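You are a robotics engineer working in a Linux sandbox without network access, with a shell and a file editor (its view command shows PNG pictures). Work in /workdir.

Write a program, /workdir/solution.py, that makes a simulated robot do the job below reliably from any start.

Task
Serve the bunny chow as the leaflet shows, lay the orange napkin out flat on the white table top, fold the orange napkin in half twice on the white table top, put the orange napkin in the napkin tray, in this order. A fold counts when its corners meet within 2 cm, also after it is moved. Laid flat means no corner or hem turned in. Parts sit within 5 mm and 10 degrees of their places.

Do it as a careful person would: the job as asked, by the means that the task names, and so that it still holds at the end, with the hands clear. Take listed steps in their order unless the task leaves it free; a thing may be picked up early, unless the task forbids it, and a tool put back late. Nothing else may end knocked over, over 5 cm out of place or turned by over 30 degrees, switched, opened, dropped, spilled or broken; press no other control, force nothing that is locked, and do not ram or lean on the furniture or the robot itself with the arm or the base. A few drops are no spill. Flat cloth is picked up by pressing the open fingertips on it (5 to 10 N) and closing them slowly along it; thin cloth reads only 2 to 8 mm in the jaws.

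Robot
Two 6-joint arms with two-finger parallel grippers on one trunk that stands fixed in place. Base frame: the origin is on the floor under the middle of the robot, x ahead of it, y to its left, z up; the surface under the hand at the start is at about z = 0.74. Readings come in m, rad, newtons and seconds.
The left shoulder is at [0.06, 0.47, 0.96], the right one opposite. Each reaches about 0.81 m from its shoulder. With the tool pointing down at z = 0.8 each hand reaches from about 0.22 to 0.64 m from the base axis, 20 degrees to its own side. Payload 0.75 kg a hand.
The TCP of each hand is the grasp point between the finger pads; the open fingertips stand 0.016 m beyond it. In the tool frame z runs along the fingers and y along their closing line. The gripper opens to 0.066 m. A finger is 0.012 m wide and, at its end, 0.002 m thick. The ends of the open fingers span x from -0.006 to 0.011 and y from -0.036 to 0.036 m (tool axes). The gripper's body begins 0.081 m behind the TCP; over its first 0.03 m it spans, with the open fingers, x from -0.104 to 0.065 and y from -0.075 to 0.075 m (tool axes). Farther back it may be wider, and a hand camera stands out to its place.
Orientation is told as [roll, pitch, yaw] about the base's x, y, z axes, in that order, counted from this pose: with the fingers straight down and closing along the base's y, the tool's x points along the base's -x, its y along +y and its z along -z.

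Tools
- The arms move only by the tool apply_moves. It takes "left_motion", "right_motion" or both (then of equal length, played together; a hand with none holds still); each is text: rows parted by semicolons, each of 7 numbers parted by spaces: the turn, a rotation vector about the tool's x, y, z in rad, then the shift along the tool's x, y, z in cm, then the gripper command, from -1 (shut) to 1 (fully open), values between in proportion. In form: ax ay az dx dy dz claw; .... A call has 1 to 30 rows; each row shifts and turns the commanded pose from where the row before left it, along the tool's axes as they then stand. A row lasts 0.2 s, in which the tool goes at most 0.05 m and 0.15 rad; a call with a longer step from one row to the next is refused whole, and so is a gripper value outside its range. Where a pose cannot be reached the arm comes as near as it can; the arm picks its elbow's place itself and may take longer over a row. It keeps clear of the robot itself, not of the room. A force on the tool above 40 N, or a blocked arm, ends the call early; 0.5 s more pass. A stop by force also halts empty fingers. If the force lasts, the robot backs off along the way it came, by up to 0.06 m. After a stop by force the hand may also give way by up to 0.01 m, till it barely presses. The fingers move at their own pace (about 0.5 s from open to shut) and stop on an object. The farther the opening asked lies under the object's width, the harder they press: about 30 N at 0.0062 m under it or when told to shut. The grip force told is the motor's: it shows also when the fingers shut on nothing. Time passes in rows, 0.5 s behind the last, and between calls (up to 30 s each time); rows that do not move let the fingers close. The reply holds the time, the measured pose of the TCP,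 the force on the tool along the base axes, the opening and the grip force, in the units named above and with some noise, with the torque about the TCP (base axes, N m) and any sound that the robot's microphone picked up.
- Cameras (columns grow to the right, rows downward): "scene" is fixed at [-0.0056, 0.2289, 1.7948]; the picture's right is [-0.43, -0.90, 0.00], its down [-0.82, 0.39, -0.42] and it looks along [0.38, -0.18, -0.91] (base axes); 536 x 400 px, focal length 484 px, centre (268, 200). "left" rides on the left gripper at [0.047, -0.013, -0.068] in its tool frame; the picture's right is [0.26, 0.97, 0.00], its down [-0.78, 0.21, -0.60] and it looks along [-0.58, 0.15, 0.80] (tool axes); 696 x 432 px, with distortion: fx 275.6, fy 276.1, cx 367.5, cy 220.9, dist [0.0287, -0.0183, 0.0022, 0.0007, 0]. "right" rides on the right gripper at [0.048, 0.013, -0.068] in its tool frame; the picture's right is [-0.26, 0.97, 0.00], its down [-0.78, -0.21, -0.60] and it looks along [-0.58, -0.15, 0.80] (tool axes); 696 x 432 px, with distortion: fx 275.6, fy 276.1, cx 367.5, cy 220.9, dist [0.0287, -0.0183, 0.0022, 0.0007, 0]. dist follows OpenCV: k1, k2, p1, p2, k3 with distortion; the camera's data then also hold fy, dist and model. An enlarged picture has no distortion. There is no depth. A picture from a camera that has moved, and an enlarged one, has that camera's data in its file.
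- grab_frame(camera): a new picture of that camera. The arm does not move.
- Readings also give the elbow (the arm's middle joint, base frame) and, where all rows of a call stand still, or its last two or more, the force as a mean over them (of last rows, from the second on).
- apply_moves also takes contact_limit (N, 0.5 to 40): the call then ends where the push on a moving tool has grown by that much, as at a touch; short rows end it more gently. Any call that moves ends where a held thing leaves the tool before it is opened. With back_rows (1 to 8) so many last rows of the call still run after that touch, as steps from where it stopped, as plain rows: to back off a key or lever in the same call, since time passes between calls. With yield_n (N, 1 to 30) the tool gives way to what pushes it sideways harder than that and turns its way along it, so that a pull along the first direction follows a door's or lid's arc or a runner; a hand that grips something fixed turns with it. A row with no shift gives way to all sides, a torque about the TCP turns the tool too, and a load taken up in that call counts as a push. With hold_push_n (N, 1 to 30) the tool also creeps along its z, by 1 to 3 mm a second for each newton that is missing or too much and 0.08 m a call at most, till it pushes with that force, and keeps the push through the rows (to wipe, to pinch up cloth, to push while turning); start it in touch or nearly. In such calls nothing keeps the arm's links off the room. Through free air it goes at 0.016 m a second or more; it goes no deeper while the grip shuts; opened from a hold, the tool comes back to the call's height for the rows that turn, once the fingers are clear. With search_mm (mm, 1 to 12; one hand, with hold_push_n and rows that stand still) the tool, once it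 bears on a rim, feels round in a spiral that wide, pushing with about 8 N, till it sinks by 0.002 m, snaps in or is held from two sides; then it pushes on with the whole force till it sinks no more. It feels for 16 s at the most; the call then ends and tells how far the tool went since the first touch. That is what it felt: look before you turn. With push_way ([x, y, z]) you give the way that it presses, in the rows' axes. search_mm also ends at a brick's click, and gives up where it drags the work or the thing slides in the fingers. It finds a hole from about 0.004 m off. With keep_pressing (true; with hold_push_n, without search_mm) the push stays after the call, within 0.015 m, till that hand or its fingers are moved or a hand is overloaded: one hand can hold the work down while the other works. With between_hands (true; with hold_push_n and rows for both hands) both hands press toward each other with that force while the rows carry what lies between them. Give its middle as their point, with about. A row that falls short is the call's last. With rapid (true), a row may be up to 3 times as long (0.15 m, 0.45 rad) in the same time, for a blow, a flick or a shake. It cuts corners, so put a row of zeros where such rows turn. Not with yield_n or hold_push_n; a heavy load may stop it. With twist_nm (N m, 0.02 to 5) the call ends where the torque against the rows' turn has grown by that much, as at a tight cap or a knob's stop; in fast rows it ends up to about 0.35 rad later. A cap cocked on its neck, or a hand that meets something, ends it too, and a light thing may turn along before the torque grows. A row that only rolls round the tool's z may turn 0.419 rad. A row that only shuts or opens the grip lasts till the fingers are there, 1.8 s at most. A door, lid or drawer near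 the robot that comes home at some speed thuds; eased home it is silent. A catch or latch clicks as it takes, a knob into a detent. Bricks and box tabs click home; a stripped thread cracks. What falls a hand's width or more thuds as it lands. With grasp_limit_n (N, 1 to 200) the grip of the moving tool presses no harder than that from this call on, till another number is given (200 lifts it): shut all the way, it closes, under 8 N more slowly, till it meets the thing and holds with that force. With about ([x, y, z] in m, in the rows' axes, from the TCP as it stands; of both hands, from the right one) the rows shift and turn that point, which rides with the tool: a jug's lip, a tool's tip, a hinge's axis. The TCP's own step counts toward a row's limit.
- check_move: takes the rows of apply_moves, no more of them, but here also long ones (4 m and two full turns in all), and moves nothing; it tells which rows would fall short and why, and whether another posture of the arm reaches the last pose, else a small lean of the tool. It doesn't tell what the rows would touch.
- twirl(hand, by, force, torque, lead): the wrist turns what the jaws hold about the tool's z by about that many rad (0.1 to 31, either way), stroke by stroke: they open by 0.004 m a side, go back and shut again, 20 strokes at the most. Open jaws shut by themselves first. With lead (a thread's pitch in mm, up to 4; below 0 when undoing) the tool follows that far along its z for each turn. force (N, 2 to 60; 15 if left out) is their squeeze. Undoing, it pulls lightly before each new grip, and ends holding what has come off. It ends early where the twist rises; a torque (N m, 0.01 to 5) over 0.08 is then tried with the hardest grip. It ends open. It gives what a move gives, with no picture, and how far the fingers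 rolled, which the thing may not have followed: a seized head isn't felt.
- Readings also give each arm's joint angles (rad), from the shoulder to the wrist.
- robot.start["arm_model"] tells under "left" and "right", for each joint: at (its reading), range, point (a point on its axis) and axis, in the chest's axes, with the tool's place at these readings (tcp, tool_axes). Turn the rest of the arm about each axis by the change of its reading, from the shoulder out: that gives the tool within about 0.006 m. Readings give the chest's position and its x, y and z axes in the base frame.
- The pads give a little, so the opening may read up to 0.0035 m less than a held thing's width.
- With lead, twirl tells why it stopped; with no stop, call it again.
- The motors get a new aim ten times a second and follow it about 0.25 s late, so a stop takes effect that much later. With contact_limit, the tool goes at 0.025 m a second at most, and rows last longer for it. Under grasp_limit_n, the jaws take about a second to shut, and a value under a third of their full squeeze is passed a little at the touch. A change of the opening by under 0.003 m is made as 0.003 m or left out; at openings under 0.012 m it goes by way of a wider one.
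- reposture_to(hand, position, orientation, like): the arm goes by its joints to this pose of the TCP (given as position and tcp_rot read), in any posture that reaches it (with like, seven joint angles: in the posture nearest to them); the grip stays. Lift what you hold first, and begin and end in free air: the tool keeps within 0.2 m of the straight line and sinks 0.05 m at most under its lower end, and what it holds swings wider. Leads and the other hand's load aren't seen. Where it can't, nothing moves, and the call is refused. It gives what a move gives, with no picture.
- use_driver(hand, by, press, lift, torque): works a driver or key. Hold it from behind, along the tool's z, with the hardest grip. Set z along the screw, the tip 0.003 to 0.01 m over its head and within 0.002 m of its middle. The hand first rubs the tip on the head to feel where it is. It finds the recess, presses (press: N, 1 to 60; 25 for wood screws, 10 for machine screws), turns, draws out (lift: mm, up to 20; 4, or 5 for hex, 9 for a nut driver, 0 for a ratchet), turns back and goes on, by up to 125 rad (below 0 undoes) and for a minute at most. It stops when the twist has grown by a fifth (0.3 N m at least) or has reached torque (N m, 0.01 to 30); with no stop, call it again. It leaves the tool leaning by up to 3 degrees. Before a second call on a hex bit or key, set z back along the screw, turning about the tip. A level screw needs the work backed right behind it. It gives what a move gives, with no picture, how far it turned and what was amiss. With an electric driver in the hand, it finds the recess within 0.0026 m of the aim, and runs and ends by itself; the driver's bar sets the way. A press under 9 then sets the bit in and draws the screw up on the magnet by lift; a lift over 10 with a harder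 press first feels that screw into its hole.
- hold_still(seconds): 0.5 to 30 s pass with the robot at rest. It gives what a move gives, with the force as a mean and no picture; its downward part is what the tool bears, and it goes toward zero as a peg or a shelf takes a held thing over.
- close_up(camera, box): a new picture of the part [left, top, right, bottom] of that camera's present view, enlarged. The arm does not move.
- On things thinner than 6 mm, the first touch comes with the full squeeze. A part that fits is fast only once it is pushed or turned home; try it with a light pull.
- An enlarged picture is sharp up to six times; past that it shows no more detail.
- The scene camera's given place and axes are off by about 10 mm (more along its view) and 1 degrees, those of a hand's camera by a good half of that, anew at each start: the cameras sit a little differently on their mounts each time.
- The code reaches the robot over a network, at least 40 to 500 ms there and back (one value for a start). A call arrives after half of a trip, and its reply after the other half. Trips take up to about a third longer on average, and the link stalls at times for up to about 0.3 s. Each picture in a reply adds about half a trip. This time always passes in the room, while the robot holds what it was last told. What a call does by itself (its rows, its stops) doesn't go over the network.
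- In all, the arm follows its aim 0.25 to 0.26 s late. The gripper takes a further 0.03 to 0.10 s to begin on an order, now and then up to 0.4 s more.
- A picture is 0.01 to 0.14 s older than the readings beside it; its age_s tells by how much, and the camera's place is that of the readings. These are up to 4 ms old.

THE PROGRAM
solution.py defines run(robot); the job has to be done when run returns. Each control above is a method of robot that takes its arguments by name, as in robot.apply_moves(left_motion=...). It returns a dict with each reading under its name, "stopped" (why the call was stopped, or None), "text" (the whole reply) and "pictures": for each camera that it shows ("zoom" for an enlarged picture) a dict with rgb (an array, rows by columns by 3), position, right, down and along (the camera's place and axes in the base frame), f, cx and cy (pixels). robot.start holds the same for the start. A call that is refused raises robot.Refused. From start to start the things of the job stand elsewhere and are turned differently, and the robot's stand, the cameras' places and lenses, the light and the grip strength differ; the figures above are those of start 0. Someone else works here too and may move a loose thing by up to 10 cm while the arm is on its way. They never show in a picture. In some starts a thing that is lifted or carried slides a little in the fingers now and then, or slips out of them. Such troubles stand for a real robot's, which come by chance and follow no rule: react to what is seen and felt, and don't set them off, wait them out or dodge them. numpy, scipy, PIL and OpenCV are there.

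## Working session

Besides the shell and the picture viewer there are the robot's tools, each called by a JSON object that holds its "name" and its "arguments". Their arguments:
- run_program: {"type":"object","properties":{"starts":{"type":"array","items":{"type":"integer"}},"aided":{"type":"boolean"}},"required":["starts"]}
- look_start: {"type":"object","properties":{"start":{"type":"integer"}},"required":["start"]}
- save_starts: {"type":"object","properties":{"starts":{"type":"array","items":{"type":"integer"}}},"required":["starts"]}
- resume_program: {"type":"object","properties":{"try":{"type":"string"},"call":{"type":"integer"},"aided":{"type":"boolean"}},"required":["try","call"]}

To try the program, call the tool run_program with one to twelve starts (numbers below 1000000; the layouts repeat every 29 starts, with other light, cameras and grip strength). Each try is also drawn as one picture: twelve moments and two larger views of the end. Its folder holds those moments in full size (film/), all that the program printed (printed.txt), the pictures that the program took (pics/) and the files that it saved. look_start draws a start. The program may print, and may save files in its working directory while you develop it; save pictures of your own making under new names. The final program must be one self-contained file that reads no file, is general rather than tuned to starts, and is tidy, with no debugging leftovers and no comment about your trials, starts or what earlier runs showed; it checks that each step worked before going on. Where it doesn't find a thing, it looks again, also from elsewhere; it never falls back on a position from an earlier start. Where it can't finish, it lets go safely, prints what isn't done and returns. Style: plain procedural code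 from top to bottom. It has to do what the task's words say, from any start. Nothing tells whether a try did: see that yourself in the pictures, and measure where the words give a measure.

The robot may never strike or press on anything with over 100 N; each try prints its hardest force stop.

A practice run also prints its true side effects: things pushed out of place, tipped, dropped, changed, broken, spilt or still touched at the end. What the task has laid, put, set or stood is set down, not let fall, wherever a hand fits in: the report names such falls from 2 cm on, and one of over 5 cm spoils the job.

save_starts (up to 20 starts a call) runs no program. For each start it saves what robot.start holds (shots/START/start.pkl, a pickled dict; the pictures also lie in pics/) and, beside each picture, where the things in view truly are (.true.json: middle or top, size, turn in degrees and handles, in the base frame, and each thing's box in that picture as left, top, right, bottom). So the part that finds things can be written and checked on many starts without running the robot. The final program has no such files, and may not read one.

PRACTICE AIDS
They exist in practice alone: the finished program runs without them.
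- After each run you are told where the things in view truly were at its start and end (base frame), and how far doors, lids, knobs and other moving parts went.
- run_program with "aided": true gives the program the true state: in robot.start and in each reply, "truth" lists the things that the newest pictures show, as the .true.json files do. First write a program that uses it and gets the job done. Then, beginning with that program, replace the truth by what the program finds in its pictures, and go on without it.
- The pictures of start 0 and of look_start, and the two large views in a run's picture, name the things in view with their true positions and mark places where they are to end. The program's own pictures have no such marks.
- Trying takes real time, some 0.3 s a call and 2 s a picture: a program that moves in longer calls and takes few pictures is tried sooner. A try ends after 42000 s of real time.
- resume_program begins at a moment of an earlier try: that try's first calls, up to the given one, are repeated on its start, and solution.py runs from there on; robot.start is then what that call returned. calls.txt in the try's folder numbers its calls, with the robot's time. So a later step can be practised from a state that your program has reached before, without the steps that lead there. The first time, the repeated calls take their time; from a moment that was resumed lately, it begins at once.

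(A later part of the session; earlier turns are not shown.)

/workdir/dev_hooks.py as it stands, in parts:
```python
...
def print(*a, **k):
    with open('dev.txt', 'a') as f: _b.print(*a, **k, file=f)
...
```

```bash
cd /workdir && for s in 89 96 99 93 100 91 92 115 94 110 95 90; do echo == $s; awk '/^FOLD 2/{p=1} p{print} /^CHECK 4/{exit}' runs/190_start$s/dev.txt | grep -E "LIFTED|hang|low|off|pinched" | cut -c1-150; done
```

```text
== 89
   pinched U 36 L 38 shift -1/-2 y -9,-6 top 21
LIFTED 2 seen [[145, 122], [129, 111]] true [119 105 125 106] [-31 -34 -34 -35] h [43, 42] [0.0016, 0.0025] True
   pinched U 30 L 24 shift 2/2 y 2,0 top 23
LIFTED 2 seen [[128, 120], [113, 121]] true [103 121 113 115] [-35 -17 -30 -22] h [44, 45] [0.0025, 0.0097] False
   hang 1>2: 44,-48,-35 0>2: 42,-52,-35 3>2: -25,-20,-13 | z 36 top 170 max 78
   low [10, 11] [0.0027, 0.0097] 1>2: 10,-67,-7 0>2: -39,-103,6 3>2: -26,-32,-7 | z 8 top 27 max 110
   hang 1>2: 42,-60,-37 0>2: -17,-83,-37 3>2: -14,-23,-13 | z 38 top 172 max 93
   low [10, 10] [0.0027, 0.0096] 1>2: 16,-84,-7 0>2: -32,-104,10 3>2: -22,-26,-6 | z 7 top 26 max 109
   off 1>2: 15,-84,-7 0>2: -33,-101,9 3>2: -19,-21,-6 | z 7 top 20 max 107
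== 96
   pinched U 33 L 15 shift -4/-3 y 4,0 top 21
LIFTED 2 seen [[122, 119], [127, 127]] true [119 116 130 126] [ -6 -12  -4  -5] h [44, 46] [0.0043, 0.0019] True
   pinched U 34 L 30 shift -4/-4 y 1,-7 top 23
LIFTED 2 seen [[118, 122], [129, 122]] true [124 101 124 119] [ -2 -28 -11 -19] h [47, 45] [0.0038, 0.0022] False
   hang 1>2: -30,4,-10 0>2: -33,9,-8 3>2: -31,20,17 | z 26 top 170 max 40
   low [9, 11] [0.004, 0.0021] 1>2: -20,-7,0 0>2: -23,-1,0 3>2: -5,6,2 | z 1 top 26 max 23
   hang 1>2: -5,-38,-19 0>2: -8,-39,-18 3>2: -3,23,19 | z 20 top 169 max 72
   low [9, 13] [0.0042, 0.0021] 1>2: -61,-69,0 0>2: -63,-72,0 3>2: 9,11,0 | z 1 top 29 max 109
   off 1>2: -62,-68,0 0>2: -63,-72,0 3>2: 8,11,0 | z 1 top 27 max 109
== 99
   pinched U 33 L 32 shift 0/-1 y 4,-2 top 19
LIFTED 2 seen [[120, 118], [124, 122]] true [119 114 117 121] [-12 -19 -17 -19] h [43, 45] [0.0024, 0.0022] True
   hang 1>2: 30,-58,-24 0>2: 7,-35,-24 3>2: -33,5,4 | z 25 top 169 max 93
   low [10, 12] [0.0024, 0.0022] 1>2: -13,-63,-2 0>2: -45,-50,-2 3>2: -10,-6,3 | z 3 top 26 max 67
   hang 1>2: 25,-68,-23 0>2: -39,-66,-23 3>2: -31,5,3 | z 24 top 168 max 96
   low [9, 12] [0.0024, 0.0022] 1>2: -4,-72,-2 0>2: -47,-48,-1 3>2: -9,-3,6 | z 2 top 26 max 72
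   off 1>2: -5,-72,-2 0>2: -47,-47,-1 3>2: -8,-3,6 | z 2 top 26 max 72
== 93
   pinched U 49 L 37 shift 4/0 y -11,-0 top 21
LIFTED 2 seen [[124, 116], [114, 118]] true [ 99 114 115 112] [-30 -20 -25 -17] h [46, 48] [0.0039, 0.003] True
   hang 1>2: -30,-10,-21 0>2: -38,-15,-18 3>2: -40,-12,-14 | z 42 top 174 max 45
   low [9, 13] [0.0039, 0.0028] 1>2: -32,-20,0 0>2: -28,-16,0 3>2: -29,-16,3 | z 1 top 28 max 37
   hang 1>2: -28,-14,-20 0>2: -34,-16,-16 3>2: -36,-15,-13 | z 40 top 173 max 41
   low [9, 13] [0.0039, 0.0028] 1>2: -32,-20,0 0>2: -29,-18,0 3>2: -30,-18,3 | z 1 top 28 max 37
   off 1>2: -31,-20,0 0>2: -30,-19,0 3>2: -29,-18,3 | z 1 top 18 max 37
== 100
   pinched U 37 L 36 shift -0/-1 y 2,-5 top 28
LIFTED 2 seen [[119, 123], [122, 120]] true [112 106 110 122] [-25 -28 -24 -26] h [42, 46] [0.0033, 0.0024] True
   hang 1>2: -39,-5,-13 0>2: -47,-2,-10 3>2: -52,-1,5 | z 25 top 169 max 52
   low [11, 12] [0.0033, 0.0024] 1>2: -25,-14,-2 0>2: -24,-5,-1 3>2: -6,-2,2 | z 3 top 26 max 29
   hang 1>2: -25,-10,-14 0>2: -33,-10,-11 3>2: -34,-3,5 | z 25 top 169 max 36
   low [10, 12] [0.0033, 0.0024] 1>2: -23,-11,0 0>2: -22,-5,2 3>2: -5,-2,4 | z 1 top 26 max 26
   off 1>2: -23,-11,0 0>2: -22,-5,2 3>2: -5,-1,4 | z 1 top 22 max 26
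== 91
   pinched U 37 L 36 shift 2/2 y -2,1 top 17
LIFTED 2 seen [[121, 120], [126, 121]] true [118 115 120 118] [-17 -18 -19 -17] h [44, 44] [0.0026, 0.0026] True
   hang 1>2: -17,0,-9 0>2: -39,-4,0 3>2: -40,1,3 | z 26 top 167 max 40
   low [10, 9] [0.0026, 0.0026] 1>2: -21,-9,0 0>2: -23,-6,7 3>2: -22,-5,7 | z 1 top 24 max 25
   hang 1>2: -12,2,-9 0>2: -29,-1,-1 3>2: -34,4,4 | z 25 top 166 max 34
   low [11, 10] [0.0026, 0.0026] 1>2: -19,-5,0 0>2: -21,-4,6 3>2: -20,-4,6 | z 1 top 24 max 22
   off 1>2: -22,-6,0 0>2: -24,-5,6 3>2: -19,-4,5 | z 1 top 23 max 25
== 92
   pinched U 34 L 33 shift -1/-1 y -6,-3 top 19
LIFTED 2 seen [[119, 118], [120, 116]] true [118 112 119 116] [-22 -20 -25 -19] h [44, 45] [0.0023, 0.0031] True
   hang 1>2: -29,5,-7 0>2: -37,-3,-8 3>2: -47,9,11 | z 28 top 168 max 49
   low [11, 13] [0.0023, 0.0032] 1>2: -19,-7,1 0>2: -25,-12,2 3>2: -14,-8,7 | z 1 top 25 max 27
   hang 1>2: -18,2,-5 0>2: -22,-6,-7 3>2: -32,5,12 | z 28 top 170 max 34
   low [10, 13] [0.0023, 0.0031] 1>2: -15,-4,1 0>2: -21,-11,2 3>2: -12,-9,8 | z 1 top 26 max 24
   off 1>2: -15,-4,1 0>2: -21,-12,2 3>2: -12,-10,8 | z 1 top 19 max 24
== 115
   pinched U 32 L 33 shift -0/0 y -5,1 top 19
LIFTED 2 seen [[120, 116], [122, 120]] true [119 115 118 116] [-22 -17 -24 -17] h [44, 45] [0.0025, 0.0022] True
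   hang 1>2: -29,0,-8 0>2: -39,-5,-6 3>2: -45,5,4 | z 29 top 170 max 45
   low [11, 14] [0.0025, 0.0022] 1>2: -18,-8,-1 0>2: -20,-8,-1 3>2: -17,-7,0 | z 2 top 27 max 21
   hang 1>2: -27,2,-9 0>2: -36,-4,-7 3>2: -40,4,1 | z 30 top 170 max 40
   low [11, 14] [0.0025, 0.0022] 1>2: -16,-6,-1 0>2: -17,-7,-1 3>2: -15,-6,0 | z 2 top 27 max 19
   off 1>2: -16,-7,-1 0>2: -19,-8,-1 3>2: -16,-7,0 | z 2 top 20 max 20
== 94
   pinched U 44 L 38 shift 7/4 y -12,-3 top 23
LIFTED 2 seen [[125, 123], [115, 123]] true [102 116 105 118] [-30 -27 -31 -29] h [44, 43] [0.0044, 0.0032] True
   hang 1>2: -2,-5,-10 0>2: -17,-3,-11 3>2: -16,-2,0 | z 29 top 171 max 21
   low [13, 14] [0.0044, 0.0032] 1>2: -16,-6,0 0>2: -19,-3,0 3>2: -11,-3,1 | z 1 top 29 max 20
   hang 1>2: -4,-7,-11 0>2: -17,-5,-11 3>2: -16,-6,0 | z 28 top 170 max 21
   low [10, 13] [0.0044, 0.0032] 1>2: -15,-6,0 0>2: -17,-3,0 3>2: -11,-5,2 | z 1 top 27 max 18
   off 1>2: -14,-5,0 0>2: -18,-3,0 3>2: -11,-5,2 | z 1 top 18 max 19
== 110
   pinched U 31 L 4 shift 2/2 y 6,4 top 18
LIFTED 2 seen [[130, 129], [140, 134]] true [114 124 136 143] [-13  -9   0   2] h [44, 43] [0.0018, 0.0018] False
   pinched U 37 L 36 shift -6/-5 y 8,-7 top 20
LIFTED 2 seen [[118, 123], [121, 118]] true [114 110 116 120] [-17 -26 -18 -21] h [43, 44] [0.0015, 0.0024] True
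   pinched U 34 L 24 shift 2/6 y -0,-1 top 20
LIFTED 2 seen [[119, 122], [119, 125]] true [113 125 111 132] [-22 -11 -24  -7] h [43, 46] [0.0033, 0.0024] True
   hang 1>2: -11,1,-3 0>2: -25,3,0 3>2: -32,3,8 | z 15 top 166 max 33
   low [9, 10] [0.0033, 0.0024] 1>2: -9,-5,0 0>2: -19,-8,1 3>2: -13,-6,3 | z 1 top 22 max 20
   hang 1>2: -5,2,-4 0>2: -12,4,-1 3>2: -25,4,9 | z 4 top 164 max 27
   low [9, 9] [0.0033, 0.0024] 1>2: -8,-4,0 0>2: -16,-5,1 3>2: -11,-4,4 | z 1 top 22 max 17
   off 1>2: -7,-3,0 0>2: -16,-5,2 3>2: -9,-2,3 | z 1 top 15 max 17
== 95
   pinched U 32 L 32 shift 1/1 y 2,3 top 20
LIFTED 2 seen [[122, 120], [122, 118]] true [120 113 123 112] [-19 -16 -15 -18] h [41, 45] [0.0019, 0.0031] True
   pinched U 28 L 28 shift -1/0 y 1,2 top 18
LIFTED 2 seen [[120, 119], [121, 120]] true [119 115 120 114] [-19 -18 -19 -20] h [43, 45] [0.0025, 0.0028] True
   hang 1>2: -17,-3,-4 0>2: -22,-1,-2 3>2: -25,0,0 | z 23 top 170 max 25
   low [8, 11] [0.0025, 0.0028] 1>2: -9,-4,0 0>2: -9,-1,0 3>2: -11,-2,5 | z 1 top 26 max 12
   hang 1>2: -6,-1,-5 0>2: -9,0,-2 3>2: -13,0,-1 | z 23 top 170 max 13
   low [8, 11] [0.0025, 0.0028] 1>2: -8,-2,0 0>2: -9,-1,1 3>2: -11,-3,5 | z 1 top 26 max 13
   off 1>2: -8,-3,0 0>2: -9,-1,1 3>2: -11,-3,5 | z 1 top 15 max 13
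== 90
   pinched U 31 L 11 shift 3/4 y -2,6 top 19
LIFTED 2 seen [[127, 117], [122, 128]] true [115 119 121 131] [-15 -15 -14  -4] h [45, 43] [0.0039, 0.002] True
   pinched U 34 L 32 shift -1/0 y -1,-4 top 21
LIFTED 2 seen [[119, 115], [123, 117]] true [116 116 114 118] [-14 -20 -21 -17] h [44, 44] [0.0055, 0.0031] True
   hang 1>2: -12,4,-5 0>2: -22,1,-3 3>2: -22,6,2 | z 21 top 169 max 23
   low [9, 9] [0.0051, 0.0035] 1>2: -11,-2,-1 0>2: -9,-2,0 3>2: -7,-1,2 | z 2 top 23 max 11
   hang 1>2: -8,2,-4 0>2: -16,-2,-2 3>2: -16,4,3 | z 20 top 169 max 16
   low [10, 10] [0.0051, 0.0035] 1>2: -8,0,0 0>2: -8,-1,2 3>2: -7,1,4 | z 1 top 23 max 9
   off 1>2: -8,0,0 0>2: -8,-1,2 3>2: -6,0,4 | z 1 top 14 max 9
```

```bash
cd /workdir && ls -t e*.py | head -45 | while read f; do echo "$f $(stat -c %y $f | cut -c6-16) $(grep -oE "^def [a-z_0-9]+" $f | cut -c5- | tr '\n' ' ') | $(grep -oE "(print|stack|rel)\('[A-Za-z ]+" $f | sed "s/.*('//" | tr -s ' ' | sort -u | tr '\n' ',' | cut -c1-110)"; done
```

```text
e75.py 01-03 12:29 aim_at_seat wiggle serve  | 
e74.py 01-03 12:10 cz shut hang_taut smooth_down run  |  ,Q,
e73.py 01-03 11:41 gf to pinch lay_down snap run  |  , hang, low ,
e72.py 01-03 11:11 gf to pinch run  |  , h,FOLD ,
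e71.py 01-03 10:24 lay_down aim_at_seat wiggle  |  hang, low ,PATH,
e70.py 01-03 10:24 checkpoint ends judge run report dump  |  ,CHECK,END,F,LIFTED,
e69.py 01-03 07:40 trial lay_down run  |  at , hang , off, opened,PATH,
e68.py 01-03 05:48 lay_down  |  hang, low ,PATH,
e67.py 01-03 05:48 extra_views lies_in_layers checkpoint ends judge run  |  , CHECK,END,F,LIFTED,
e66.py 01-03 02:56 extra_views lies_in_layers checkpoint ends take_middles judge run  |  , CHECK,END,F,LIFTED,VARIANT,
e65.py 01-03 01:26 take_strip run  | 
e64.py 01-03 01:11 zoom_at take_strip attempt run  |  z ,FOLD ,VARIANT,
e63.py 01-02 22:19 extra_views lies_in_layers checkpoint ends take_strip judge run  |  , CHECK,END,F,LIFTED,VARIANT,
e62.py 01-02 21:24 trial  | 
e61.py 01-02 06:36 trial run  |  span ,F,FOLD ,
e60.py 01-02 06:20 ends pinch trial run  |  , span ,F,FOLD ,
e59.py 01-02 05:58 ridge_pose ends quiet remeasure stretch_strip unpinch ztip narrow_trial run  |  ,FOLD ,TRIAL ,
e58.py 01-02 05:42 ridge_pose trial run  |  span ,F,FOLD ,
e57.py 01-02 05:34 side_view trial run  | FOLD ,
e56.py 01-02 04:50 trial routes_for lay_test run  |  , eased, low , span ,F,FOLD ,
e55.py 01-02 04:38 trial run  | F,FOLD ,
e54.py 01-02 04:27 hook_pose zoom_at side_view ends trial lift_test finish run  |  , lifted, skim,F,FOLD ,
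e53.py 01-02 04:07 middle_of_side hook_pose both fold2 run  |  cost, hang, in, low , middle, off, unseen,F,FOLD ,
e52.py 01-02 03:20 extra_views lies_in_layers lay_flat checkpoint run  |  CHECK,END,F,LAY FAILED,LAYFLAT call,
e51.py 01-02 03:03 run  | F,
ex.py 01-02 03:03 resume nap top rel meet stack side lax zoom ends  |  , CHECK, Q,
e50.py 01-02 02:53 ends take_middle run  | F,
e49.py 01-02 02:45 ends take_middle run  | F,
e48.py 01-02 02:28 one_hand rehang run  |  cost, gathered, pinched, regripped,F,FOLD ,RE,
e46.py 01-02 02:19 run  | F,
e47.py 01-02 01:43 sview run  | FOLD,pinched,tent ,
e45.py 01-02 00:39 run  |  , poll ,trial,
e42.py 01-01 23:34  | VARIANT,
e44.py 01-01 23:20 run  | F,
e43.py 01-01 23:09 run  | F,
e41.py 01-01 22:33 info run  |  ,F,
e40.py 01-01 22:30 set_opening lay_down run  |  , open,
e39.py 01-01 21:37 stack tilted crest_grip hang fold1 fold2  |  , gap, hang, low, off, open, pinched, strain, touch,FOLD,
e38.py 01-01 21:01 lies_in_layers lay_flat tighten run  |  CHECK,END,F,LAY FAILED,
e36.py 01-01 20:49 run  | 
e37.py 01-01 20:33 brush run  | 
e35.py 01-01 19:47 run  | F,
e34.py 01-01 17:19 run  | 
e33.py 01-01 17:19 corner_pose tips lay_once  |  twist,VARIANT,
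e32.py 01-01 16:10 run  | 
```

```bash
cd /workdir && cat mg.py; ls runs/190_start92/x*.png | head -30; for s in 92 115 91 100 93 94 110 99; do ls runs/190_start$s/x*L4.png | head -1; done > /tmp/l; python3 - <<'E'
import cv2,numpy as np
F=open('/tmp/l').read().split()
I=[cv2.resize(cv2.imread(f)[170:470,170:470],(400,400)) for f in F]
for i,f in zip(I,F): cv2.putText(i,f[14:18],(5,20),0,.7,(255,0,0),2)
cv2.imwrite('v/a.png',np.vstack([np.hstack(I[:4]),np.hstack(I[4:])]))
E
```

```text
# mg.py RUN H glob [index] [crop]: one picture for each start
import sys,glob,cv2,numpy as np
H=int(sys.argv[2]);ims=[]
for r in sorted(glob.glob('runs/%s_start*'%sys.argv[1]),key=lambda r:int(r.split('start')[1])):
    fs=sorted(glob.glob(r+'/'+sys.argv[3]+'.png'))
    if len(sys.argv)>4 and sys.argv[4]!='all': fs=eval('fs[%s]'%sys.argv[4])
    for f in fs:
        i=cv2.imread(f)
        if len(sys.argv)>5: a,b,c,d=map(int,sys.argv[5].split(','));i=i[b:d,a:c]
        i=cv2.resize(i,(int(H*i.shape[1]/i.shape[0]),H),interpolation=cv2.INTER_AREA);cv2.putText(i,r.split('start')[1]+':'+f.split('/')[-1][1:-4],(2,14),0,.5,(0,160,0),2);ims.append(i)
L=[[]]
for i in ims:
    if sum(k.shape[1] for k in L[-1])+i.shape[1]>2000: L.append([])
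    L[-1].append(i)
L=[np.hstack(l) for l in L];W=max(r.shape[1] for r in L)
cv2.imwrite('v/a.png',np.vstack([np.pad(r,((0,0),(0,W-r.shape[1]),(0,0))) for r in L]))
runs/190_start92/x01_lay.png
runs/190_start92/x02_lay.png
runs/190_start92/x03_lay.png
runs/190_start92/x04_L2.png
runs/190_start92/x05_strip.png
runs/190_start92/x06_L4.png
runs/190_start92/x07_lay.png
runs/190_start92/x08_lay.png
runs/190_start92/x09_lay.png
runs/190_start92/x100_lay.png
runs/190_start92/x101_lay.png
runs/190_start92/x102_lay.png
runs/190_start92/x103_lay.png
runs/190_start92/x104_lay.png
runs/190_start92/x105_lay.png
runs/190_start92/x106_lay.png
runs/190_start92/x107_lay.png
runs/190_start92/x108_lay.png
runs/190_start92/x10_lay.png
runs/190_start92/x11_lay.png
runs/190_start92/x12_lay.png
runs/190_start92/x13_lay.png
runs/190_start92/x14_lay.png
runs/190_start92/x15_lay.png
runs/190_start92/x16_lay.png
runs/190_start92/x17_lay.png
runs/190_start92/x18_lay.png
runs/190_start92/x19_lay.png
runs/190_start92/x20_lay.png
runs/190_start92/x21_lay.png
```

View /workdir/v/a.png

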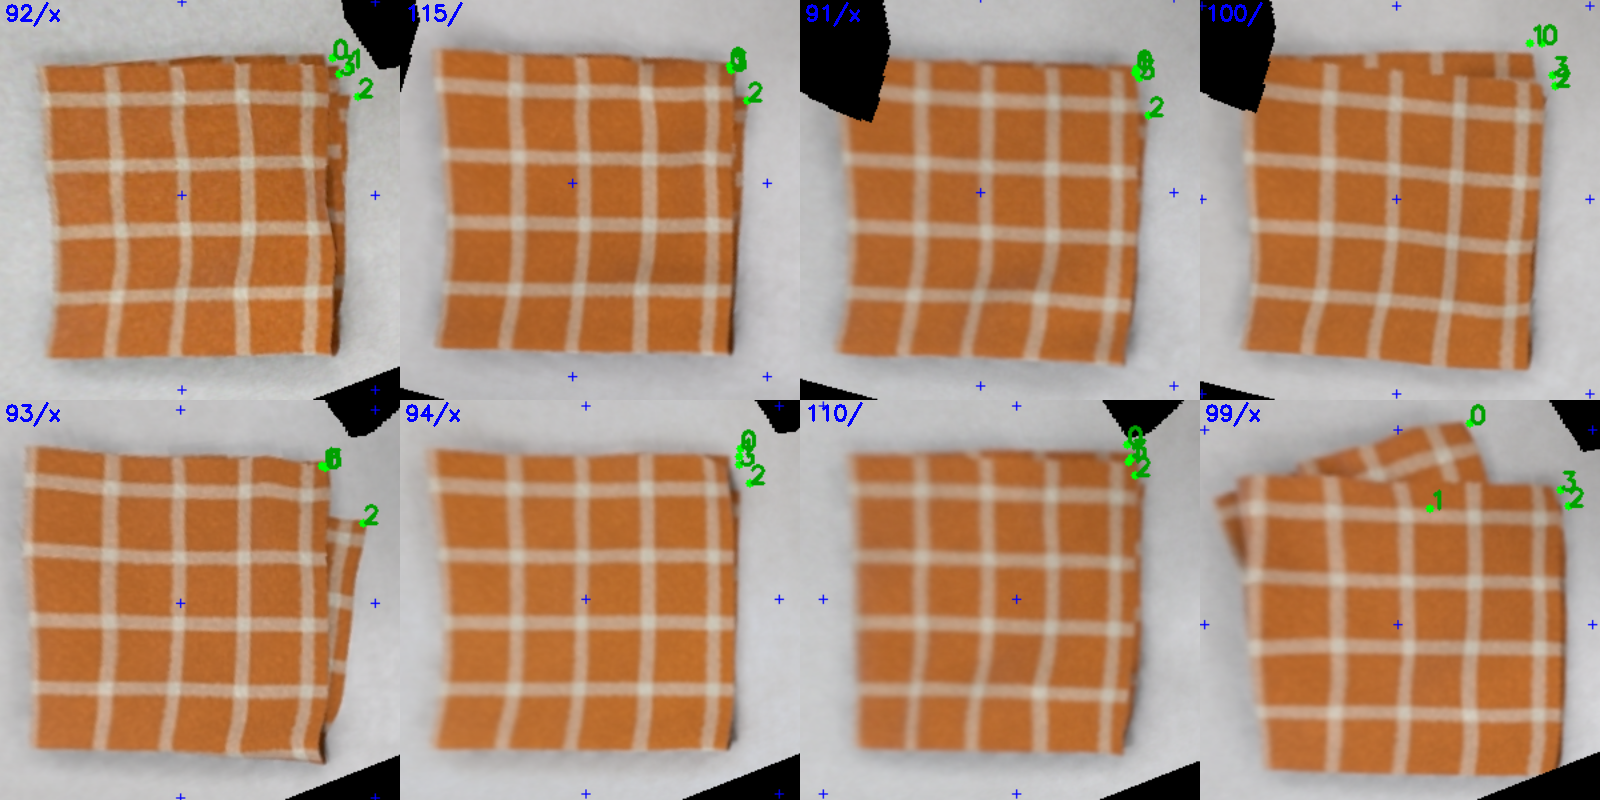

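```bash
cd /workdir && cat e68.py e69.py e48.py e56.py | cut -c1-330; grep -h -E "^(F2|BESIDE|TRAY)|astride|gripped" runs/190_start{94,110,93,91,95}/dev.txt | cut -c1-100 | tail -32
```

```text
PATHS=dict(P0=(0,LAYING[1]*[1,1,.52]),P1=(0,LAYING[2]),P2=(.02,np.c_[LAYING[2][:,0]*1.1,LAYING[2][:,1],np.linspace(.3,.35,8)]))
_ld=lay_down
def lay_down(routes,forward):
    if len(routes)==1 or len(_DEV['stack'][2])<3: return _ld(routes,forward)
    hang,span=_DEV['hang'];first={h:r[0] for h,r in routes.items()}
    order=[['P1','P0','P2'],['P2','P0','P1']][START()%2]
    for k,name in enumerate(order):
        dx,steps=PATHS[name]
        R={h:np.vstack([first[h],route_of(ridge_pose(h,hang+[dx,SIDE[h]*span/2],0.,2),forward,steps)]) for h in HANDS}
        print('PATH',name,[round(route_cost(h,R[h][1:])) for h in HANDS])
        if k==2: return _ld(R,forward)
        glide({h:r[:2] for h,r in R.items()},pace=.015);stack('   hang')
        glide({h:r[2:-3] for h,r in R.items()},pace=.015)
        glide({h:r[-3:] for h,r in R.items()},pace=.012)
        stack('   low %s %s'%([round((where(h)[2]-TABLE)*1e3) for h in R],[gap(h) for h in R]));snap('low'+name,at=np.mean([where(h)[:3] for h in R],0)+[.07,0,0],rad=.13)
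        glide({h:r[[-3,-5]] for h,r in R.items()},pace=.015)
        first={h:r[1] for h,r in R.items()}
_ld=lay_down
def trial(name,hang,span,steps,forward,first,back=True,mode='creep'):
    steps=np.array(steps);steps=np.c_[steps,np.interp(steps[:,0],[0,.19],[.14,.34])]
    R={h:np.vstack([first[h],route_of(ridge_pose(h,hang+[0,SIDE[h]*span/2],0.,2),forward,steps)]) for h in HANDS}
    print('PATH',name)
    glide({h:r[:2] for h,r in R.items()},pace=.015);stack('   hang %s'%[round((where(h)[2]-TABLE)*1e3) for h in R])
    for k in range(2,len(steps)+1):
        if mode=='creep': creep({h:r[k] for h,r in R.items()},pace=.012)
        else: glide({h:r[k] for h,r in R.items()},pace=.012)
        stack('   at %s %s'%((steps[k-1,:2]*1e3).round().astype(int),[(round((hang[0]-where(h)[0])*1e3),round((where(h)[2]-TABLE)*1e3)) for h in R]))
    if back: glide({h:[raised(r[-3],.03),raised(r[3],.03)] for h,r in R.items()},pace=.015)
    return R
A=[(0,.162),(.012,.14),(.03,.128),(.055,.119),(.08,.11),(.105,.097),(.135,.066),(.165,.034),(.19,.012)]
B=[(0,.165),(.02,.158),(.05,.144),(.08,.131),(.105,.116),(.135,.082),(.165,.044),(.19,.012)]
C=[(0,.162),(.012,.136),(.04,.124),(.07,.116),(.1,.108),(.125,.092),(.15,.06),(.175,.028),(.19,.012)]
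def lay_down(routes,forward):
    if len(routes)==1 or len(_DEV['stack'][2])<3: return _ld(routes,forward)
    hang,span=_DEV['hang'];first={h:r[0] for h,r in routes.items()}
    for name,steps,mode,back in (('A',A,'creep',1),('B',B,'glide',1),('C',C,'creep',1),('A',A,'creep',0)):
        R=trial(name,hang,span,steps,forward,first,back,mode);first={h:r[1] for h,r in R.items()}
    set_opening(HANDS,0.02,2);stack('   opened')
    glide({h:route_of(r[-1],forward,LEAVING) for h,r in R.items()},pace=.012);stack('   off')
    for h in HANDS: renew_aim(h)
    JOB["cloth"]=np.mean([r[-1,:2] for r in R.values()],0)-0.055*forward+circle(0.1)
def run(robot):
    resume(robot,'179','turned');_DEV['att']=9
    views=see_napkin();fold(views,2);dump()
def one_hand(corners, opening, hand='left', facing=-1):
    sides = {h: np.r_[(near + far) / 2, heading(far - near)] for h, (near, far) in zip(HANDS, corners[[[1, 0], [2, 3]], :2])}
    stack('FOLD 2', -way(sides['left'][2]))
    def grip_of(sides):
        return unwound(hand, [*(sides['left'][:2] + sides['right'][:2]) / 2, TABLE, 0, 0, heading(sides["left"][:2] - sides["right"][:2])])
    hover({hand: grip_of(sides)})
    _look = globals()['look']; v = look(hand); globals()['look'] = lambda h: v
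    sides = {h: middle_of_side(h, sides[h], JOB['offsets'][1]) for h in HANDS}
    globals()['look'] = _look
    grip = grip_of(sides)
    gather({hand: grip}, {hand: opening}, .013); stack('   gathered')
    shut([hand]); stack('   pinched'); snap('pinched', at=grip[:3], rad=.17)
    over = unwound(hand, [.53, 0.02, TABLE, 0, 0, np.pi / 2])
    route = np.vstack([raised(grip, LAYING[0, 1]), route_of(over, way(np.pi), LAYING * [1, 1, .7])])
    print('   cost', route_cost(hand, route))
    lay_down({hand: route}, way(np.pi))
def rehang(corners, opening=.034, tilt=.3, inset=.012, hand='left'):
    outward = unit((corners[[1, 2]] - corners[[0, 3]])[:, :2].sum(0))
    point = corners[[1, 2], :2].mean(0) - inset * outward
    flat = unwound(hand, [*point, TABLE, 0, 0, heading(outward) - np.pi / 2])
    grip = raised(tipped(flat, outward, tilt), opening / 2 * tilt)
    hover({hand: grip})
    glide({hand: raised(grip, 0.04)}, pace=0.015, opening=opening)
    lower({hand: grip}, [0.022, 0.01, 0.003])
    press([hand], 3.0, 0.006)
    shut([hand]); stack('   regripped')
    if gap(hand) < .0022:
        smooth_down({hand: grip}); return False
    over = unwound(hand, [.53, 0.02, TABLE, 0, 0, np.pi / 2])
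    lay_down({hand: np.vstack([raised(flat, LAYING[0, 1]), route_of(over, way(np.pi), LAYING * [1, 1, .7])])}, way(np.pi))
    return True
def run(robot):
    k = RUN() - 142
    resume(robot,['135','122'][k%2],'turned');lax();JOB['offsets']=[-.0045,.0045]
    var = [('two',.054),('one',.054)][k//2%2]; print(var)
    try:
        if var[0]=='two':
            V['ridge2']=(var[1],.013,0); fold(JOB['Q'],2)
        else: one_hand(JOB['Q'],var[1])
        rel('F2');checkpoint('f2');Q=lies_in_layers(4)
        if rehang(Q): rel('RE')
    finally: dump()
P=dict(span=.06,rest=.05,span2=.041,rest2=.016,ease=.002)
def trial(sides):
    hover(ridge_grips(sides,2));ends('start')
    sides={h:middle_of_side(h,sides[h],JOB['offsets'][1]) for h in HANDS}
    grips=ridge_grips(sides,2)
    gather(grips,dict.fromkeys(HANDS,P['span']),P['rest']);ends('gathered')
    glide({h:raised(grips[h],.035) for h in HANDS},pace=.015)
    for h in HANDS: renew_aim(h)
    ends('free')
    gather(grips,dict.fromkeys(HANDS,P['span2']),P['rest2']);ends('gathered')
    if P['ease']:
        t={h:where(h) for h in HANDS}
        for h in HANDS: ARM[h]['lead']=np.zeros(6)
        creep({h:raised(t[h],P['ease']) for h in HANDS})
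        print('   eased',*[(((where(h)-t[h])*1e3).round(1)[:3],round(push_felt(h))) for h in HANDS],end='')
    shut(HANDS);ends('clamped');zoom('clamp','right',.04)
    return sides,grips
def routes_for(corners,grips,scale,stretch,steps=LAYING):
    span = length(grips["left"][:2] - grips["right"][:2])+stretch;routes={}
    hang = np.array([np.clip(JOB["spot"][0] + 0.15, 0.515, 0.53), np.clip(corners[:, 1].mean(), -0.02, JOB["spot"][1])])
    steps = steps * scale
    for hand in HANDS:
        over = ridge_pose(hand, hang + [0.0, SIDE[hand] * span / 2], 0.0, 2)
        routes[hand] = np.vstack([raised(np.r_[where(hand)[:2],grips[hand][2:]], steps[0, 1]), route_of(over, way(np.pi), steps)])
    return routes
def lay_test(routes,tag):
    glide({hand: route[:2] for hand, route in routes.items()}, pace=0.015)
    stack('   %s span %.0f hang'%(tag,hands_span()*1e3))
    glide({hand: route[2:4] for hand, route in routes.items()}, pace=0.015)
    glide({hand: route[4:] for hand, route in routes.items()}, pace=0.012)
    stack('      low %s %s' % ([round((where(h)[2] - TABLE) * 1e3) for h in routes], [gap(h) for h in routes]))
def run(robot):
    resume(robot,'152','turned');corners=JOB['Q']
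    try:
        sides = {hand: np.r_[(near + far) / 2, heading(far - near)] for hand, (near, far) in zip(HANDS, corners[[[1, 0], [2, 3]], :2])}
        stack('FOLD 2', -way(sides['left'][2]))
        sides,grips=trial(sides);print('   span %.0f'%(hands_span()*1e3))
        for tag,scale,stretch in (('A',[1,1,1],0.),('B',[1,1,1],.005),('C',[1,1,.5],.005),('D',[1.15,1,1],.005)):
            lay_test(routes_for(corners,grips,scale,stretch),tag)
        lay_down(routes_for(corners,grips,[1,1,1],.005),way(np.pi));rel('F2')
    finally: dump()
F2 max 19 rel 8,-1,-2 4,0,-2 -10,-6,-2 c3 [470. -79.   3.] open 0.26 top 18
BESIDE max 17 rel 7,0,-2 4,2,-2 -9,-5,-2 c3 [380. 254.   3.] open 0.26 top 17
   astride 1>2: -10,11,0 0>2: -9,15,0 3>2: -7,8,2 | z 1 top 17 max 17
   gripped 1>2: -10,11,0 0>2: -9,12,1 3>2: -8,4,3 | z 1 top 16 max 15
TRAY max 9 rel 8,-4,-1 7,-3,-2 0,-5,-3 c3 [301. 470.   9.] open 0.26 top 17
F2 max 17 rel 7,2,-1 -2,1,-3 -9,-2,-3 c3 [473. -59.   4.] open 0.26 top 15
BESIDE max 15 rel 7,3,-2 0,2,-3 -7,-1,-3 c3 [270. 184.   4.] open 0.26 top 15
   astride 1>2: -1,8,0 0>2: -1,15,1 3>2: 1,7,3 | z 1 top 15 max 15
   gripped 1>2: -1,7,0 0>2: 0,15,1 3>2: 1,6,4 | z 1 top 16 max 15
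TRAY max 9 rel 5,3,-3 -1,1,-4 -3,0,-4 c3 [345. 402.  10.] open 0.27 top 21
F2 max 37 rel 0,1,-3 1,2,-3 -28,-20,-3 c3 [470. -75.   4.] open 0.28 top 18
F2 max 13 rel 2,0,1 1,3,2 -10,-3,1 c3 [470. -74.   1.] open 0.26 top 15
BESIDE max 12 rel 1,0,1 0,3,2 -10,-3,1 c3 [394. 208.   1.] open 0.26 top 15
   astride 3>2: -3,10,-1 0>2: -3,11,0 1>2: -6,10,1 | z 2 top 15 max 12
   gripped 3>2: -3,9,-1 0>2: -3,11,0 1>2: -6,8,1 | z 2 top 15 max 11
TRAY max 7 rel 0,0,1 -2,3,3 -5,-2,0 c3 [409. 442.   6.] open 0.26 top 17
F2 max 25 rel 5,1,1 3,2,-5 -19,-6,-5 c3 [459. -82.   6.] open 0.26 top 23
F2 max 29 rel -2,4,-6 -22,14,-7 -3,0,9 c3 [468. -77.   7.] open 0.25 top 16
F2 max 15 rel -9,-3,-11 -4,2,-11 2,-2,-1 c3 [471. -69.  12.] open 0.27 top 16
BESIDE max 15 rel -7,-2,-11 -3,3,-11 3,-1,0 c3 [465.  33.  12.] open 0.26 top 19
   astride 1>0: -7,2,0 2>0: -4,9,11 3>0: -5,6,11 | z 1 top 19 max 15
   gripped 1>0: -7,2,0 2>0: -4,10,11 3>0: -5,6,10 | z 1 top 19 max 16
TRAY max 12 rel 1,-3,-12 0,2,-11 2,-2,-1 c3 [399. 259.  18.] open 0.26 top 24
F2 max 13 rel -2,-2,-4 -3,0,-5 -11,-4,-5 c3 [473. -72.   6.] open 0.27 top 15
BESIDE max 12 rel -1,-2,-5 -2,-1,-6 -10,-4,-6 c3 [346. 118.   7.] open 0.26 top 15
   astride 1>2: -4,7,0 0>2: -3,8,1 3>2: -5,9,6 | z 1 top 15 max 12
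   gripped 1>2: -4,7,0 0>2: -4,6,1 3>2: -5,6,6 | z 1 top 14 max 10
TRAY max 7 rel 0,-2,-4 0,-1,-5 -4,-2,-5 c3 [303. 343.  11.] open 0.26 top 16
```

```bash
cd /workdir && ls runs | cut -c1-3 | uniq -c | tail -22 | tr '\n' ' '; grep -h VARIANT e66.py e63.py | cut -c1-260; cat > t73.py <<'E'
import glob,re,sys
for r in sorted(sum((glob.glob('runs/%s_start*'%k) for k in sys.argv[1:]),[])):
    try: L=open(r+'/dev.txt').read().split('\n')
    except: continue
    p=None;att=0;var='';out=[]
    for l in L:
        if l.startswith('VARIANT'): var=l[8:40]
        if l.startswith('FOLD 2'): att+=1;p=''
        if p is None: continue
        if 'pinched U' in l: p=' '.join(l.split()[1:5])
        if l.startswith('LIFTED 2'): p+=' '+re.sub(r'\s+',' ',l.split('true')[1].split(' h ')[0])+' '+re.findall(r'\[0\.\d+, 0\.\d+\]',l)[-1]
        if l.startswith('   hang') or l.startswith('   low') or l.startswith('   off'): out.append(l.split()[0][0]+l.split()[-1])
        if l.startswith('   off'): print(r[5:].replace('start',''),'a%d'%att,p,' '.join(out),l.split('|')[0][7:],var);break
E
python3 t73.py 17{5,6,7,8,9} 18{0,1,2} 190
```

```text
      1 169       1 170       1 171       1 172       1 173      12 174       1 175       1 176       1 177      12 178      12 179       1 180       1 181      12 182       1 183       1 184       1 185       1 186       1 187       1 188       1 189      12 190         V.update(VARS[name]);print('VARIANT',name,k)
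    V.update(dict(A=dict(seed=False,up=0),B=dict(seed=False,up=.018),C=dict(seed=True,up=.018))[name]);print('VARIANT',name,k)
178_54 a2 U 52 L 48  [ 94 105 96 107] [-32 -27 -31 -27] [0.0019, 0.0034] h14 l13 o14 1>2: -8,-2,0 0>2: -9,-3,3 3>2: -10,-7,8  C 2
178_55 a2 U 60 L 55  [103 101 100 96] [-22 -26 -23 -26] [0.0022, 0.0031] h21 l7 o7 1>2: -5,-3,0 0>2: -2,-2,2 3>2: -4,-1,6  A 2
178_56 a2 U 27 L 15  [118 114 114 119] [-21 -20 -22 -22] [0.0019, 0.003] h31 l15 o15 1>2: -12,-9,3 0>2: -10,-3,6 3>2: -8,-9,8  B 2
178_61 a3 U 31 L 10  [115 121 120 133] [-23 -15 -19 -6] [0.0036, 0.0019] h99 l68 o65 1>2: -7,-49,-1 0>2: -36,-54,6 3>2: -33,-2,8  B 3
178_64 a2 U 24 L 19  [117 113 119 122] [-20 -21 -24 -17] [0.0018, 0.0024] h36 l27 o28 1>2: -14,-15,0 0>2: -28,2,1 3>2: -23,3,1  A 2
178_66 a6 U 30 L 23  [119 109 102 126] [-23 -11 -31 -9] [0.0045, 0.0034] h168 l23 o15 1>0: -3,-11,10 2>3: -2,0,2  A 6
178_67 a2 U 34 L 35  [122 112 120 112] [-13 -21 -15 -22] [0.0024, 0.0024] h33 l21 o21 1>2: -18,-5,0 0>2: -18,11,0 3>2: -17,11,1  A 2
178_68 a4 U 25 L 21  [123 114 114 119] [-17 -11 -22 -20] [0.0022, 0.0056] h21 l22 o20 1>2: -16,-12,-3 0>2: -15,-6,-2 3>2: -8,-11,10  A 4
178_70 a2 U 27 L 27  [117 114 118 114] [-21 -29 -22 -29] [0.0017, 0.0025] h44 l22 o26 1>2: -23,-2,0 0>2: -26,0,0 3>2: -25,1,1  A 2
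179_59 a1 U 37 L 36  [116 118 115 122] [-17 -25 -21 -26] [0.0043, 0.0025] h41 l24 h40 l20 h28 l11 o10 1>2: -10,2,1 0>2: -9,5,2 3>2: -2,2,3  
179_64 a1 U 34 L 35  [121 108 122 112] [-21 -23 -22 -21] [0.0024, 0.0024] h32 l30 h21 l26 h37 l21 o23 1>2: -19,-5,0 0>2: -22,-6,2 3>2: -17,-6,3  
179_66 a1 U 31 L 31  [120 113 119 117] [-16 -16 -19 -13] [0.0025, 0.0017] h56 l106 h73 l96 h103 l115 o114 1>2: -38,-107,12 0>2: -42,-92,0 3>2: -1,-2,2  
179_69 a1 U 33 L 32  [113 121 113 120] [-12 -13 -17 -10] [0.0043, 0.003] h27 l8 h22 l9 h16 l8 o8 1>2: -6,4,0 0>2: -5,2,2 3>2: -6,3,5  
179_70 a3 U 50 L 22  [102 100 116 113] [-32 -13 -19 -21] [0.002, 0.0034] h32 l47 h35 l50 h36 l51 o50 1>2: -37,-25,-5 0>2: -42,-27,-2 3>2: -30,-34,16  
179_71 a1 U 59 L 59  [113 103 122 106] [-28 -43 -25 -44] [0.0019, 0.0022] h52 l39 h49 l40 h48 l35 o33 1>2: -29,-14,-1 0>2: -4,-1,1 3>2: -1,0,5  
179_72 a3 U 37 L 25  [122 94 119 112] [-16 -27 -19 -22] [0.0042, 0.0032] h31 l16 h27 l19 h28 l20 o17 1>2: -9,-2,0 0>2: -10,4,3 3>2: 5,8,3  
179_73 a3 U 34 L 32  [125 110 122 113] [-24 -20 -27 -21] [0.0025, 0.0028] h16 l16 h31 l14 h10 l16 o17 1>2: -10,-3,-1 0>2: -16,-6,-1 3>2: -12,-8,5  
179_74 a1 U 52 L 40  [101 112 115 110] [-40 -19 -32 -14] [0.0034, 0.0036] h49 l56 h49 l57 h46 l58 o57 1>2: -48,-30,-4 0>2: -47,-31,-3 3>2: -44,-29,-3  
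179_75 a1 U 36 L 35  [118 121 116 124] [ -9 -11 -14 -9] [0.0022, 0.0026] h38 l12 h45 l13 h29 l10 o10 1>2: -10,-3,-1 0>2: -6,-2,3 3>2: -4,-1,5  
179_76 a1 U 32 L 33  [114 120 115 121] [-20 -22 -22 -20] [0.0026, 0.0023] h30 l25 h22 l24 h31 l15 o15 1>2: -9,1,0 0>2: -10,-2,1 3>2: -11,-6,7  
180_76 a1 U 32 L 31  [112 118 115 120] [-28 -24 -31 -25] [0.0017, 0.0023] h21 h21 h18 h14 o24 1>2: -14,3,0 0>2: -22,3,0 3>2: -23,-6,6  
181_76 a1 U 32 L 33  [114 121 115 121] [-22 -21 -24 -20] [0.0026, 0.0023] h20 h18 h16 h22 o19 1>2: -12,0,-1 0>2: -18,-4,-1 3>2: -17,-4,4  
182_77 a1 U 31 L 32  [119 112 121 115] [-23 -25 -24 -26] [0.0041, 0.005] h13 l15 h19 l17 h14 l15 o15 1>2: -10,-3,-2 0>2: -11,-3,0 3>2: -5,-6,12  
182_78 a2 U 25 L 19  [117 119 100 128] [-21 -13 -26 -12] [0.0024, 0.0029] h42 l47 h39 l38 h39 l41 o34 1>2: 2,2,1 0>2: -26,-17,-2 3>2: -12,-12,0  
182_79 a1 U 32 L 33  [112 103 114 114] [-21 -18 -26 -28] [0.0026, 0.0035] h31 l20 h33 l21 h37 l24 o23 3>2: -10,0,0 0>2: -17,-2,4 1>2: -7,-15,16  
182_80 a1 U 32 L 32  [111 121 113 122] [-18 -14 -20 -13] [0.0039, 0.0055] h27 l15 h33 l15 h16 l13 o12 1>2: -9,0,0 0>2: -11,-1,2 3>2: -8,-5,8  
182_81 a1 U 32 L 32  [111 124 111 125] [-17 -10 -21 -9] [0.0043, 0.0026] h44 l34 h44 l20 h30 l27 o27 1>2: -22,-8,-1 0>2: -24,-11,0 3>2: -20,-11,2  
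182_82 a1 U 36 L 35  [112 122 111 124] [-19 -22 -24 -24] [0.0038, 0.0025] h38 l38 h36 l30 h36 l25 o23 1>2: -10,12,-1 0>2: -19,13,0 3>2: -14,10,2  
182_83 a1 U 33 L 31  [115 123 113 127] [-18 -20 -21 -17] [0.0023, 0.0023] h29 l24 h26 l24 h20 l23 o22 1>2: -16,-5,-2 0>2: -20,-7,-1 3>2: -19,-9,4  
182_84 a3 U 55 L 37  [103 106 129 100] [-34 -27 -9 -31] [0.0041, 0.0026] h44 l50 h56 l58 h53 l50 o50 1>2: -36,-34,-1 0>2: 2,-2,1 3>2: -17,-11,5  
182_85 a1 U 33 L 32  [123 106 122 116] [-11 -17 -13 -20] [0.0022, 0.0026] h37 l19 h29 l20 h28 l21 o23 1>2: -17,-5,-1 0>2: -22,-4,-1 3>2: -9,-10,14  
182_87 a2 U 19 L 12  [121 112 117 113] [-21 -26 -26 -26] [0.0026, 0.0051] h54 l16 h28 l15 h27 l17 o16 1>2: -8,-1,0 0>2: -14,-6,4 3>2: -11,-5,8  
182_88 a2 U 51 L 28  [ 96 124 106 128] [-39 -25 -29 -24] [0.0022, 0.0022] h47 l54 h45 l53 h42 l52 o53 1>2: -48,-20,-2 0>2: -51,-15,-1 3>2: -46,-15,0  
190_100 a1 U 37 L 36  [112 106 110 122] [-25 -28 -24 -26] [0.0033, 0.0024] h52 l29 h36 l26 o26 1>2: -23,-11,0 0>2: -22,-5,2 3>2: -5,-1,4  
190_110 a3 U 34 L 24  [113 125 111 132] [-22 -11 -24 -7] [0.0033, 0.0024] h33 l20 h27 l17 o17 1>2: -7,-3,0 0>2: -16,-5,2 3>2: -9,-2,3  
190_115 a1 U 32 L 33  [119 115 118 116] [-22 -17 -24 -17] [0.0025, 0.0022] h45 l21 h40 l19 o20 1>2: -16,-7,-1 0>2: -19,-8,-1 3>2: -16,-7,0  
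190_89 a2 U 30 L 24  [103 121 113 115] [-35 -17 -30 -22] [0.0025, 0.0097] h78 l110 h93 l109 o107 1>2: 15,-84,-7 0>2: -33,-101,9 3>2: -19,-21,-6  
190_90 a2 U 34 L 32  [116 116 114 118] [-14 -20 -21 -17] [0.0055, 0.0031] h23 l11 h16 l9 o9 1>2: -8,0,0 0>2: -8,-1,2 3>2: -6,0,4  
190_91 a1 U 37 L 36  [118 115 120 118] [-17 -18 -19 -17] [0.0026, 0.0026] h40 l25 h34 l22 o25 1>2: -22,-6,0 0>2: -24,-5,6 3>2: -19,-4,5  
190_92 a1 U 34 L 33  [118 112 119 116] [-22 -20 -25 -19] [0.0023, 0.0031] h49 l27 h34 l24 o24 1>2: -15,-4,1 0>2: -21,-12,2 3>2: -12,-10,8  
190_93 a1 U 49 L 37  [ 99 114 115 112] [-30 -20 -25 -17] [0.0039, 0.003] h45 l37 h41 l37 o37 1>2: -31,-20,0 0>2: -30,-19,0 3>2: -29,-18,3  
190_94 a1 U 44 L 38  [102 116 105 118] [-30 -27 -31 -29] [0.0044, 0.0032] h21 l20 h21 l18 o19 1>2: -14,-5,0 0>2: -18,-3,0 3>2: -11,-5,2  
190_95 a2 U 28 L 28  [119 115 120 114] [-19 -18 -19 -20] [0.0025, 0.0028] h25 l12 h13 l13 o13 1>2: -8,-3,0 0>2: -9,-1,1 3>2: -11,-3,5  
190_96 a2 U 34 L 30  [124 101 124 119] [ -2 -28 -11 -19] [0.0038, 0.0022] h40 l23 h72 l109 o109 1>2: -62,-68,0 0>2: -63,-72,0 3>2: 8,11,0  
190_99 a1 U 33 L 32  [119 114 117 121] [-12 -19 -17 -19] [0.0024, 0.0022] h93 l67 h96 l72 o72 1>2: -5,-72,-2 0>2: -47,-47,-1 3>2: -8,-3,6  
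```

```bash
cd /workdir && python3 - <<'E'
import cv2,numpy as np,glob
S={89:[17,21,25,45,90],92:[11,14,22,40,52],99:[22,27,42,58,120],96:[12,18,26,42,55]}
R=[]
for s,ks in S.items():
    row=[]
    for k in ks:
        f=glob.glob('runs/190_start%d/x%02d_*.png'%(s,k))[0];i=cv2.resize(cv2.imread(f)[30:610,30:610],(380,380),interpolation=cv2.INTER_AREA);cv2.putText(i,'%d:%d'%(s,k),(5,20),0,.7,(255,0,0),2);row.append(i)
    R.append(np.hstack(row))
cv2.imwrite('v/a.png',np.vstack(R))
E
grep "^LAY" runs/190_start89/dev.txt | sed -n '14,24p' | cut -c1-190;grep "^LAY" runs/190_start92/dev.txt | sed -n '6,12p' | cut -c1-190; grep "^LAY" runs/190_start96/dev.txt | sed -n '8,14p' | cut -c1-190
```

```text
LAY share 0.800 slack 86 [0.81 0.   0.81 0.57] 258,-110,1 502,-41,0 464,218,9 268,125,1 open 0.81 top 25 d01,12,23,30,02,13 [254, 262, 217, 235, 387, 287]
LAY share 0.898 slack 61 [0.69 0.   0.9  0.42] 261,-118,5 524,-80,0 533,181,7 297,127,1 open 0.91 top 18 d01,12,23,30,02,13 [266, 261, 242, 248, 404, 307]
LAY share 0.881 slack 39 [0.73 0.   0.84 0.6 ] 277,-115,4 551,-97,1 542,166,8 297,129,1 open 0.9 top 14 d01,12,23,30,02,13 [275, 263, 248, 245, 386, 340]
LAY share 0.844 slack 42 [0.8  0.   0.89 0.61] 286,-120,4 558,-116,1 551,144,8 317,118,1 open 0.86 top 14 d01,12,23,30,02,13 [272, 260, 236, 240, 374, 336]
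LAY share 0.903 slack 45 [0.79 0.   0.9  0.3 ] 300,-125,3 570,-126,1 589,151,3 331,119,1 open 0.92 top 15 d01,12,23,30,02,13 [270, 278, 260, 246, 400, 342]
LAY share 0.874 slack 30 [0.85 0.   0.83 0.76] 310,-128,3 583,-151,1 587,138,4 345,114,1 open 0.9 top 13 d01,12,23,30,02,13 [274, 289, 243, 245, 384, 356]
LAY share 0.873 slack 35 [0.83 0.   0.82 0.71] 317,-129,3 589,-163,1 597,127,4 351,108,1 open 0.89 top 12 d01,12,23,30,02,13 [274, 290, 247, 239, 379, 361]
LAY share 0.877 slack 31 [0.93 0.   0.8  0.72] 297,-111,3 568,-143,1 583,148,4 335,126,1 open 0.89 top 11 d01,12,23,30,02,13 [273, 291, 249, 240, 386, 356]
LAY share 0.878 slack 34 [0.78 0.   0.85 0.79] 271,-88,3 543,-121,1 562,170,4 315,148,1 open 0.9 top 11 d01,12,23,30,02,13 [274, 292, 248, 240, 389, 353]
LAY share 0.876 slack 33 [0.78 0.   0.89 0.8 ] 258,-71,3 527,-108,1 548,181,4 299,166,1 open 0.9 top 11 d01,12,23,30,02,13 [272, 290, 249, 241, 384, 356]
LAY share 0.827 slack 58 [0.85 0.   0.82 0.86] 250,-108,6 513,-111,1 515,180,4 300,139,1 open 0.85 top 18 d01,12,23,30,02,13 [263, 291, 219, 252, 391, 328]
LAY share 0.588 slack 190 [0.   0.88 0.73 0.  ] 570,186,6 436,18,1 524,-183,5 352,28,1 open 0.59 top 31 d01,12,23,30,02,13 [215, 219, 272, 269, 372, 85]
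LAY share 0.835 slack 68 [0.   0.51 0.68 0.78] 281,166,9 457,101,2 528,-126,5 241,-105,1 open 0.84 top 23 d01,12,23,30,02,13 [188, 238, 288, 274, 382, 298]
LAY share 0.878 slack 69 [0.36 0.6  0.85 0.82] 265,166,10 470,118,1 527,-116,4 244,-113,1 open 0.9 top 12 d01,12,23,30,02,13 [211, 241, 283, 280, 385, 323]
LAY share 0.868 slack 70 [0.44 0.6  0.93 0.72] 270,173,10 474,133,1 530,-104,4 246,-105,1 open 0.88 top 11 d01,12,23,30,02,13 [208, 244, 284, 279, 380, 330]
LAY share 0.907 slack 57 [0.43 0.91 0.94 0.75] 263,187,3 477,128,1 537,-113,2 247,-105,1 open 0.93 top 11 d01,12,23,30,02,13 [222, 248, 290, 292, 406, 327]
LAY share 0.866 slack 67 [0.42 0.94 0.92 0.81] 274,191,4 482,141,1 537,-97,2 251,-93,1 open 0.89 top 10 d01,12,23,30,02,13 [214, 244, 286, 285, 390, 329]
LAY share 0.882 slack 57 [0.   0.86 0.97 0.56] 350,204,4 549,120,2 570,-128,6 299,-79,1 open 0.9 top 16 d01,12,23,30,02,13 [216, 249, 275, 288, 398, 320]
LAY share 0.947 slack 15 [0.   0.83 0.89 0.64] 258,165,20 219,-122,1 513,-142,1 516,130,18 open 0.97 top 20 d01,12,23,30,02,13 [290, 295, 273, 260, 400, 390]
LAY share 0.931 slack 23 [0.   0.53 0.93 0.69] 259,164,19 222,-122,1 512,-140,1 515,131,14 open 0.96 top 19 d01,12,23,30,02,13 [289, 291, 271, 258, 396, 387]
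LAY share 0.924 slack 16 [0.   0.88 0.91 0.64] 260,166,19 228,-120,1 519,-130,1 516,140,10 open 0.96 top 19 d01,12,23,30,02,13 [288, 291, 270, 257, 394, 388]
LAY share 0.918 slack 20 [0.   0.5  0.9  0.64] 262,167,19 234,-119,1 523,-125,1 520,145,10 open 0.94 top 19 d01,12,23,30,02,13 [288, 289, 270, 259, 392, 389]
LAY share 0.943 slack 20 [0.   0.61 0.91 0.77] 253,176,10 235,-118,1 527,-135,1 520,137,10 open 0.97 top 12 d01,12,23,30,02,13 [295, 292, 272, 270, 415, 383]
LAY share 0.945 slack 12 [0.   0.99 0.95 0.76] 309,180,8 307,-116,1 583,-112,3 590,154,15 open 0.98 top 15 d01,12,23,30,02,13 [296, 276, 266, 282, 400, 391]
LAY share 0.952 slack 11 [0.   0.71 0.97 0.63] 306,173,8 305,-120,1 588,-113,2 582,161,10 open 0.98 top 14 d01,12,23,30,02,13 [293, 283, 274, 276, 402, 395]
```

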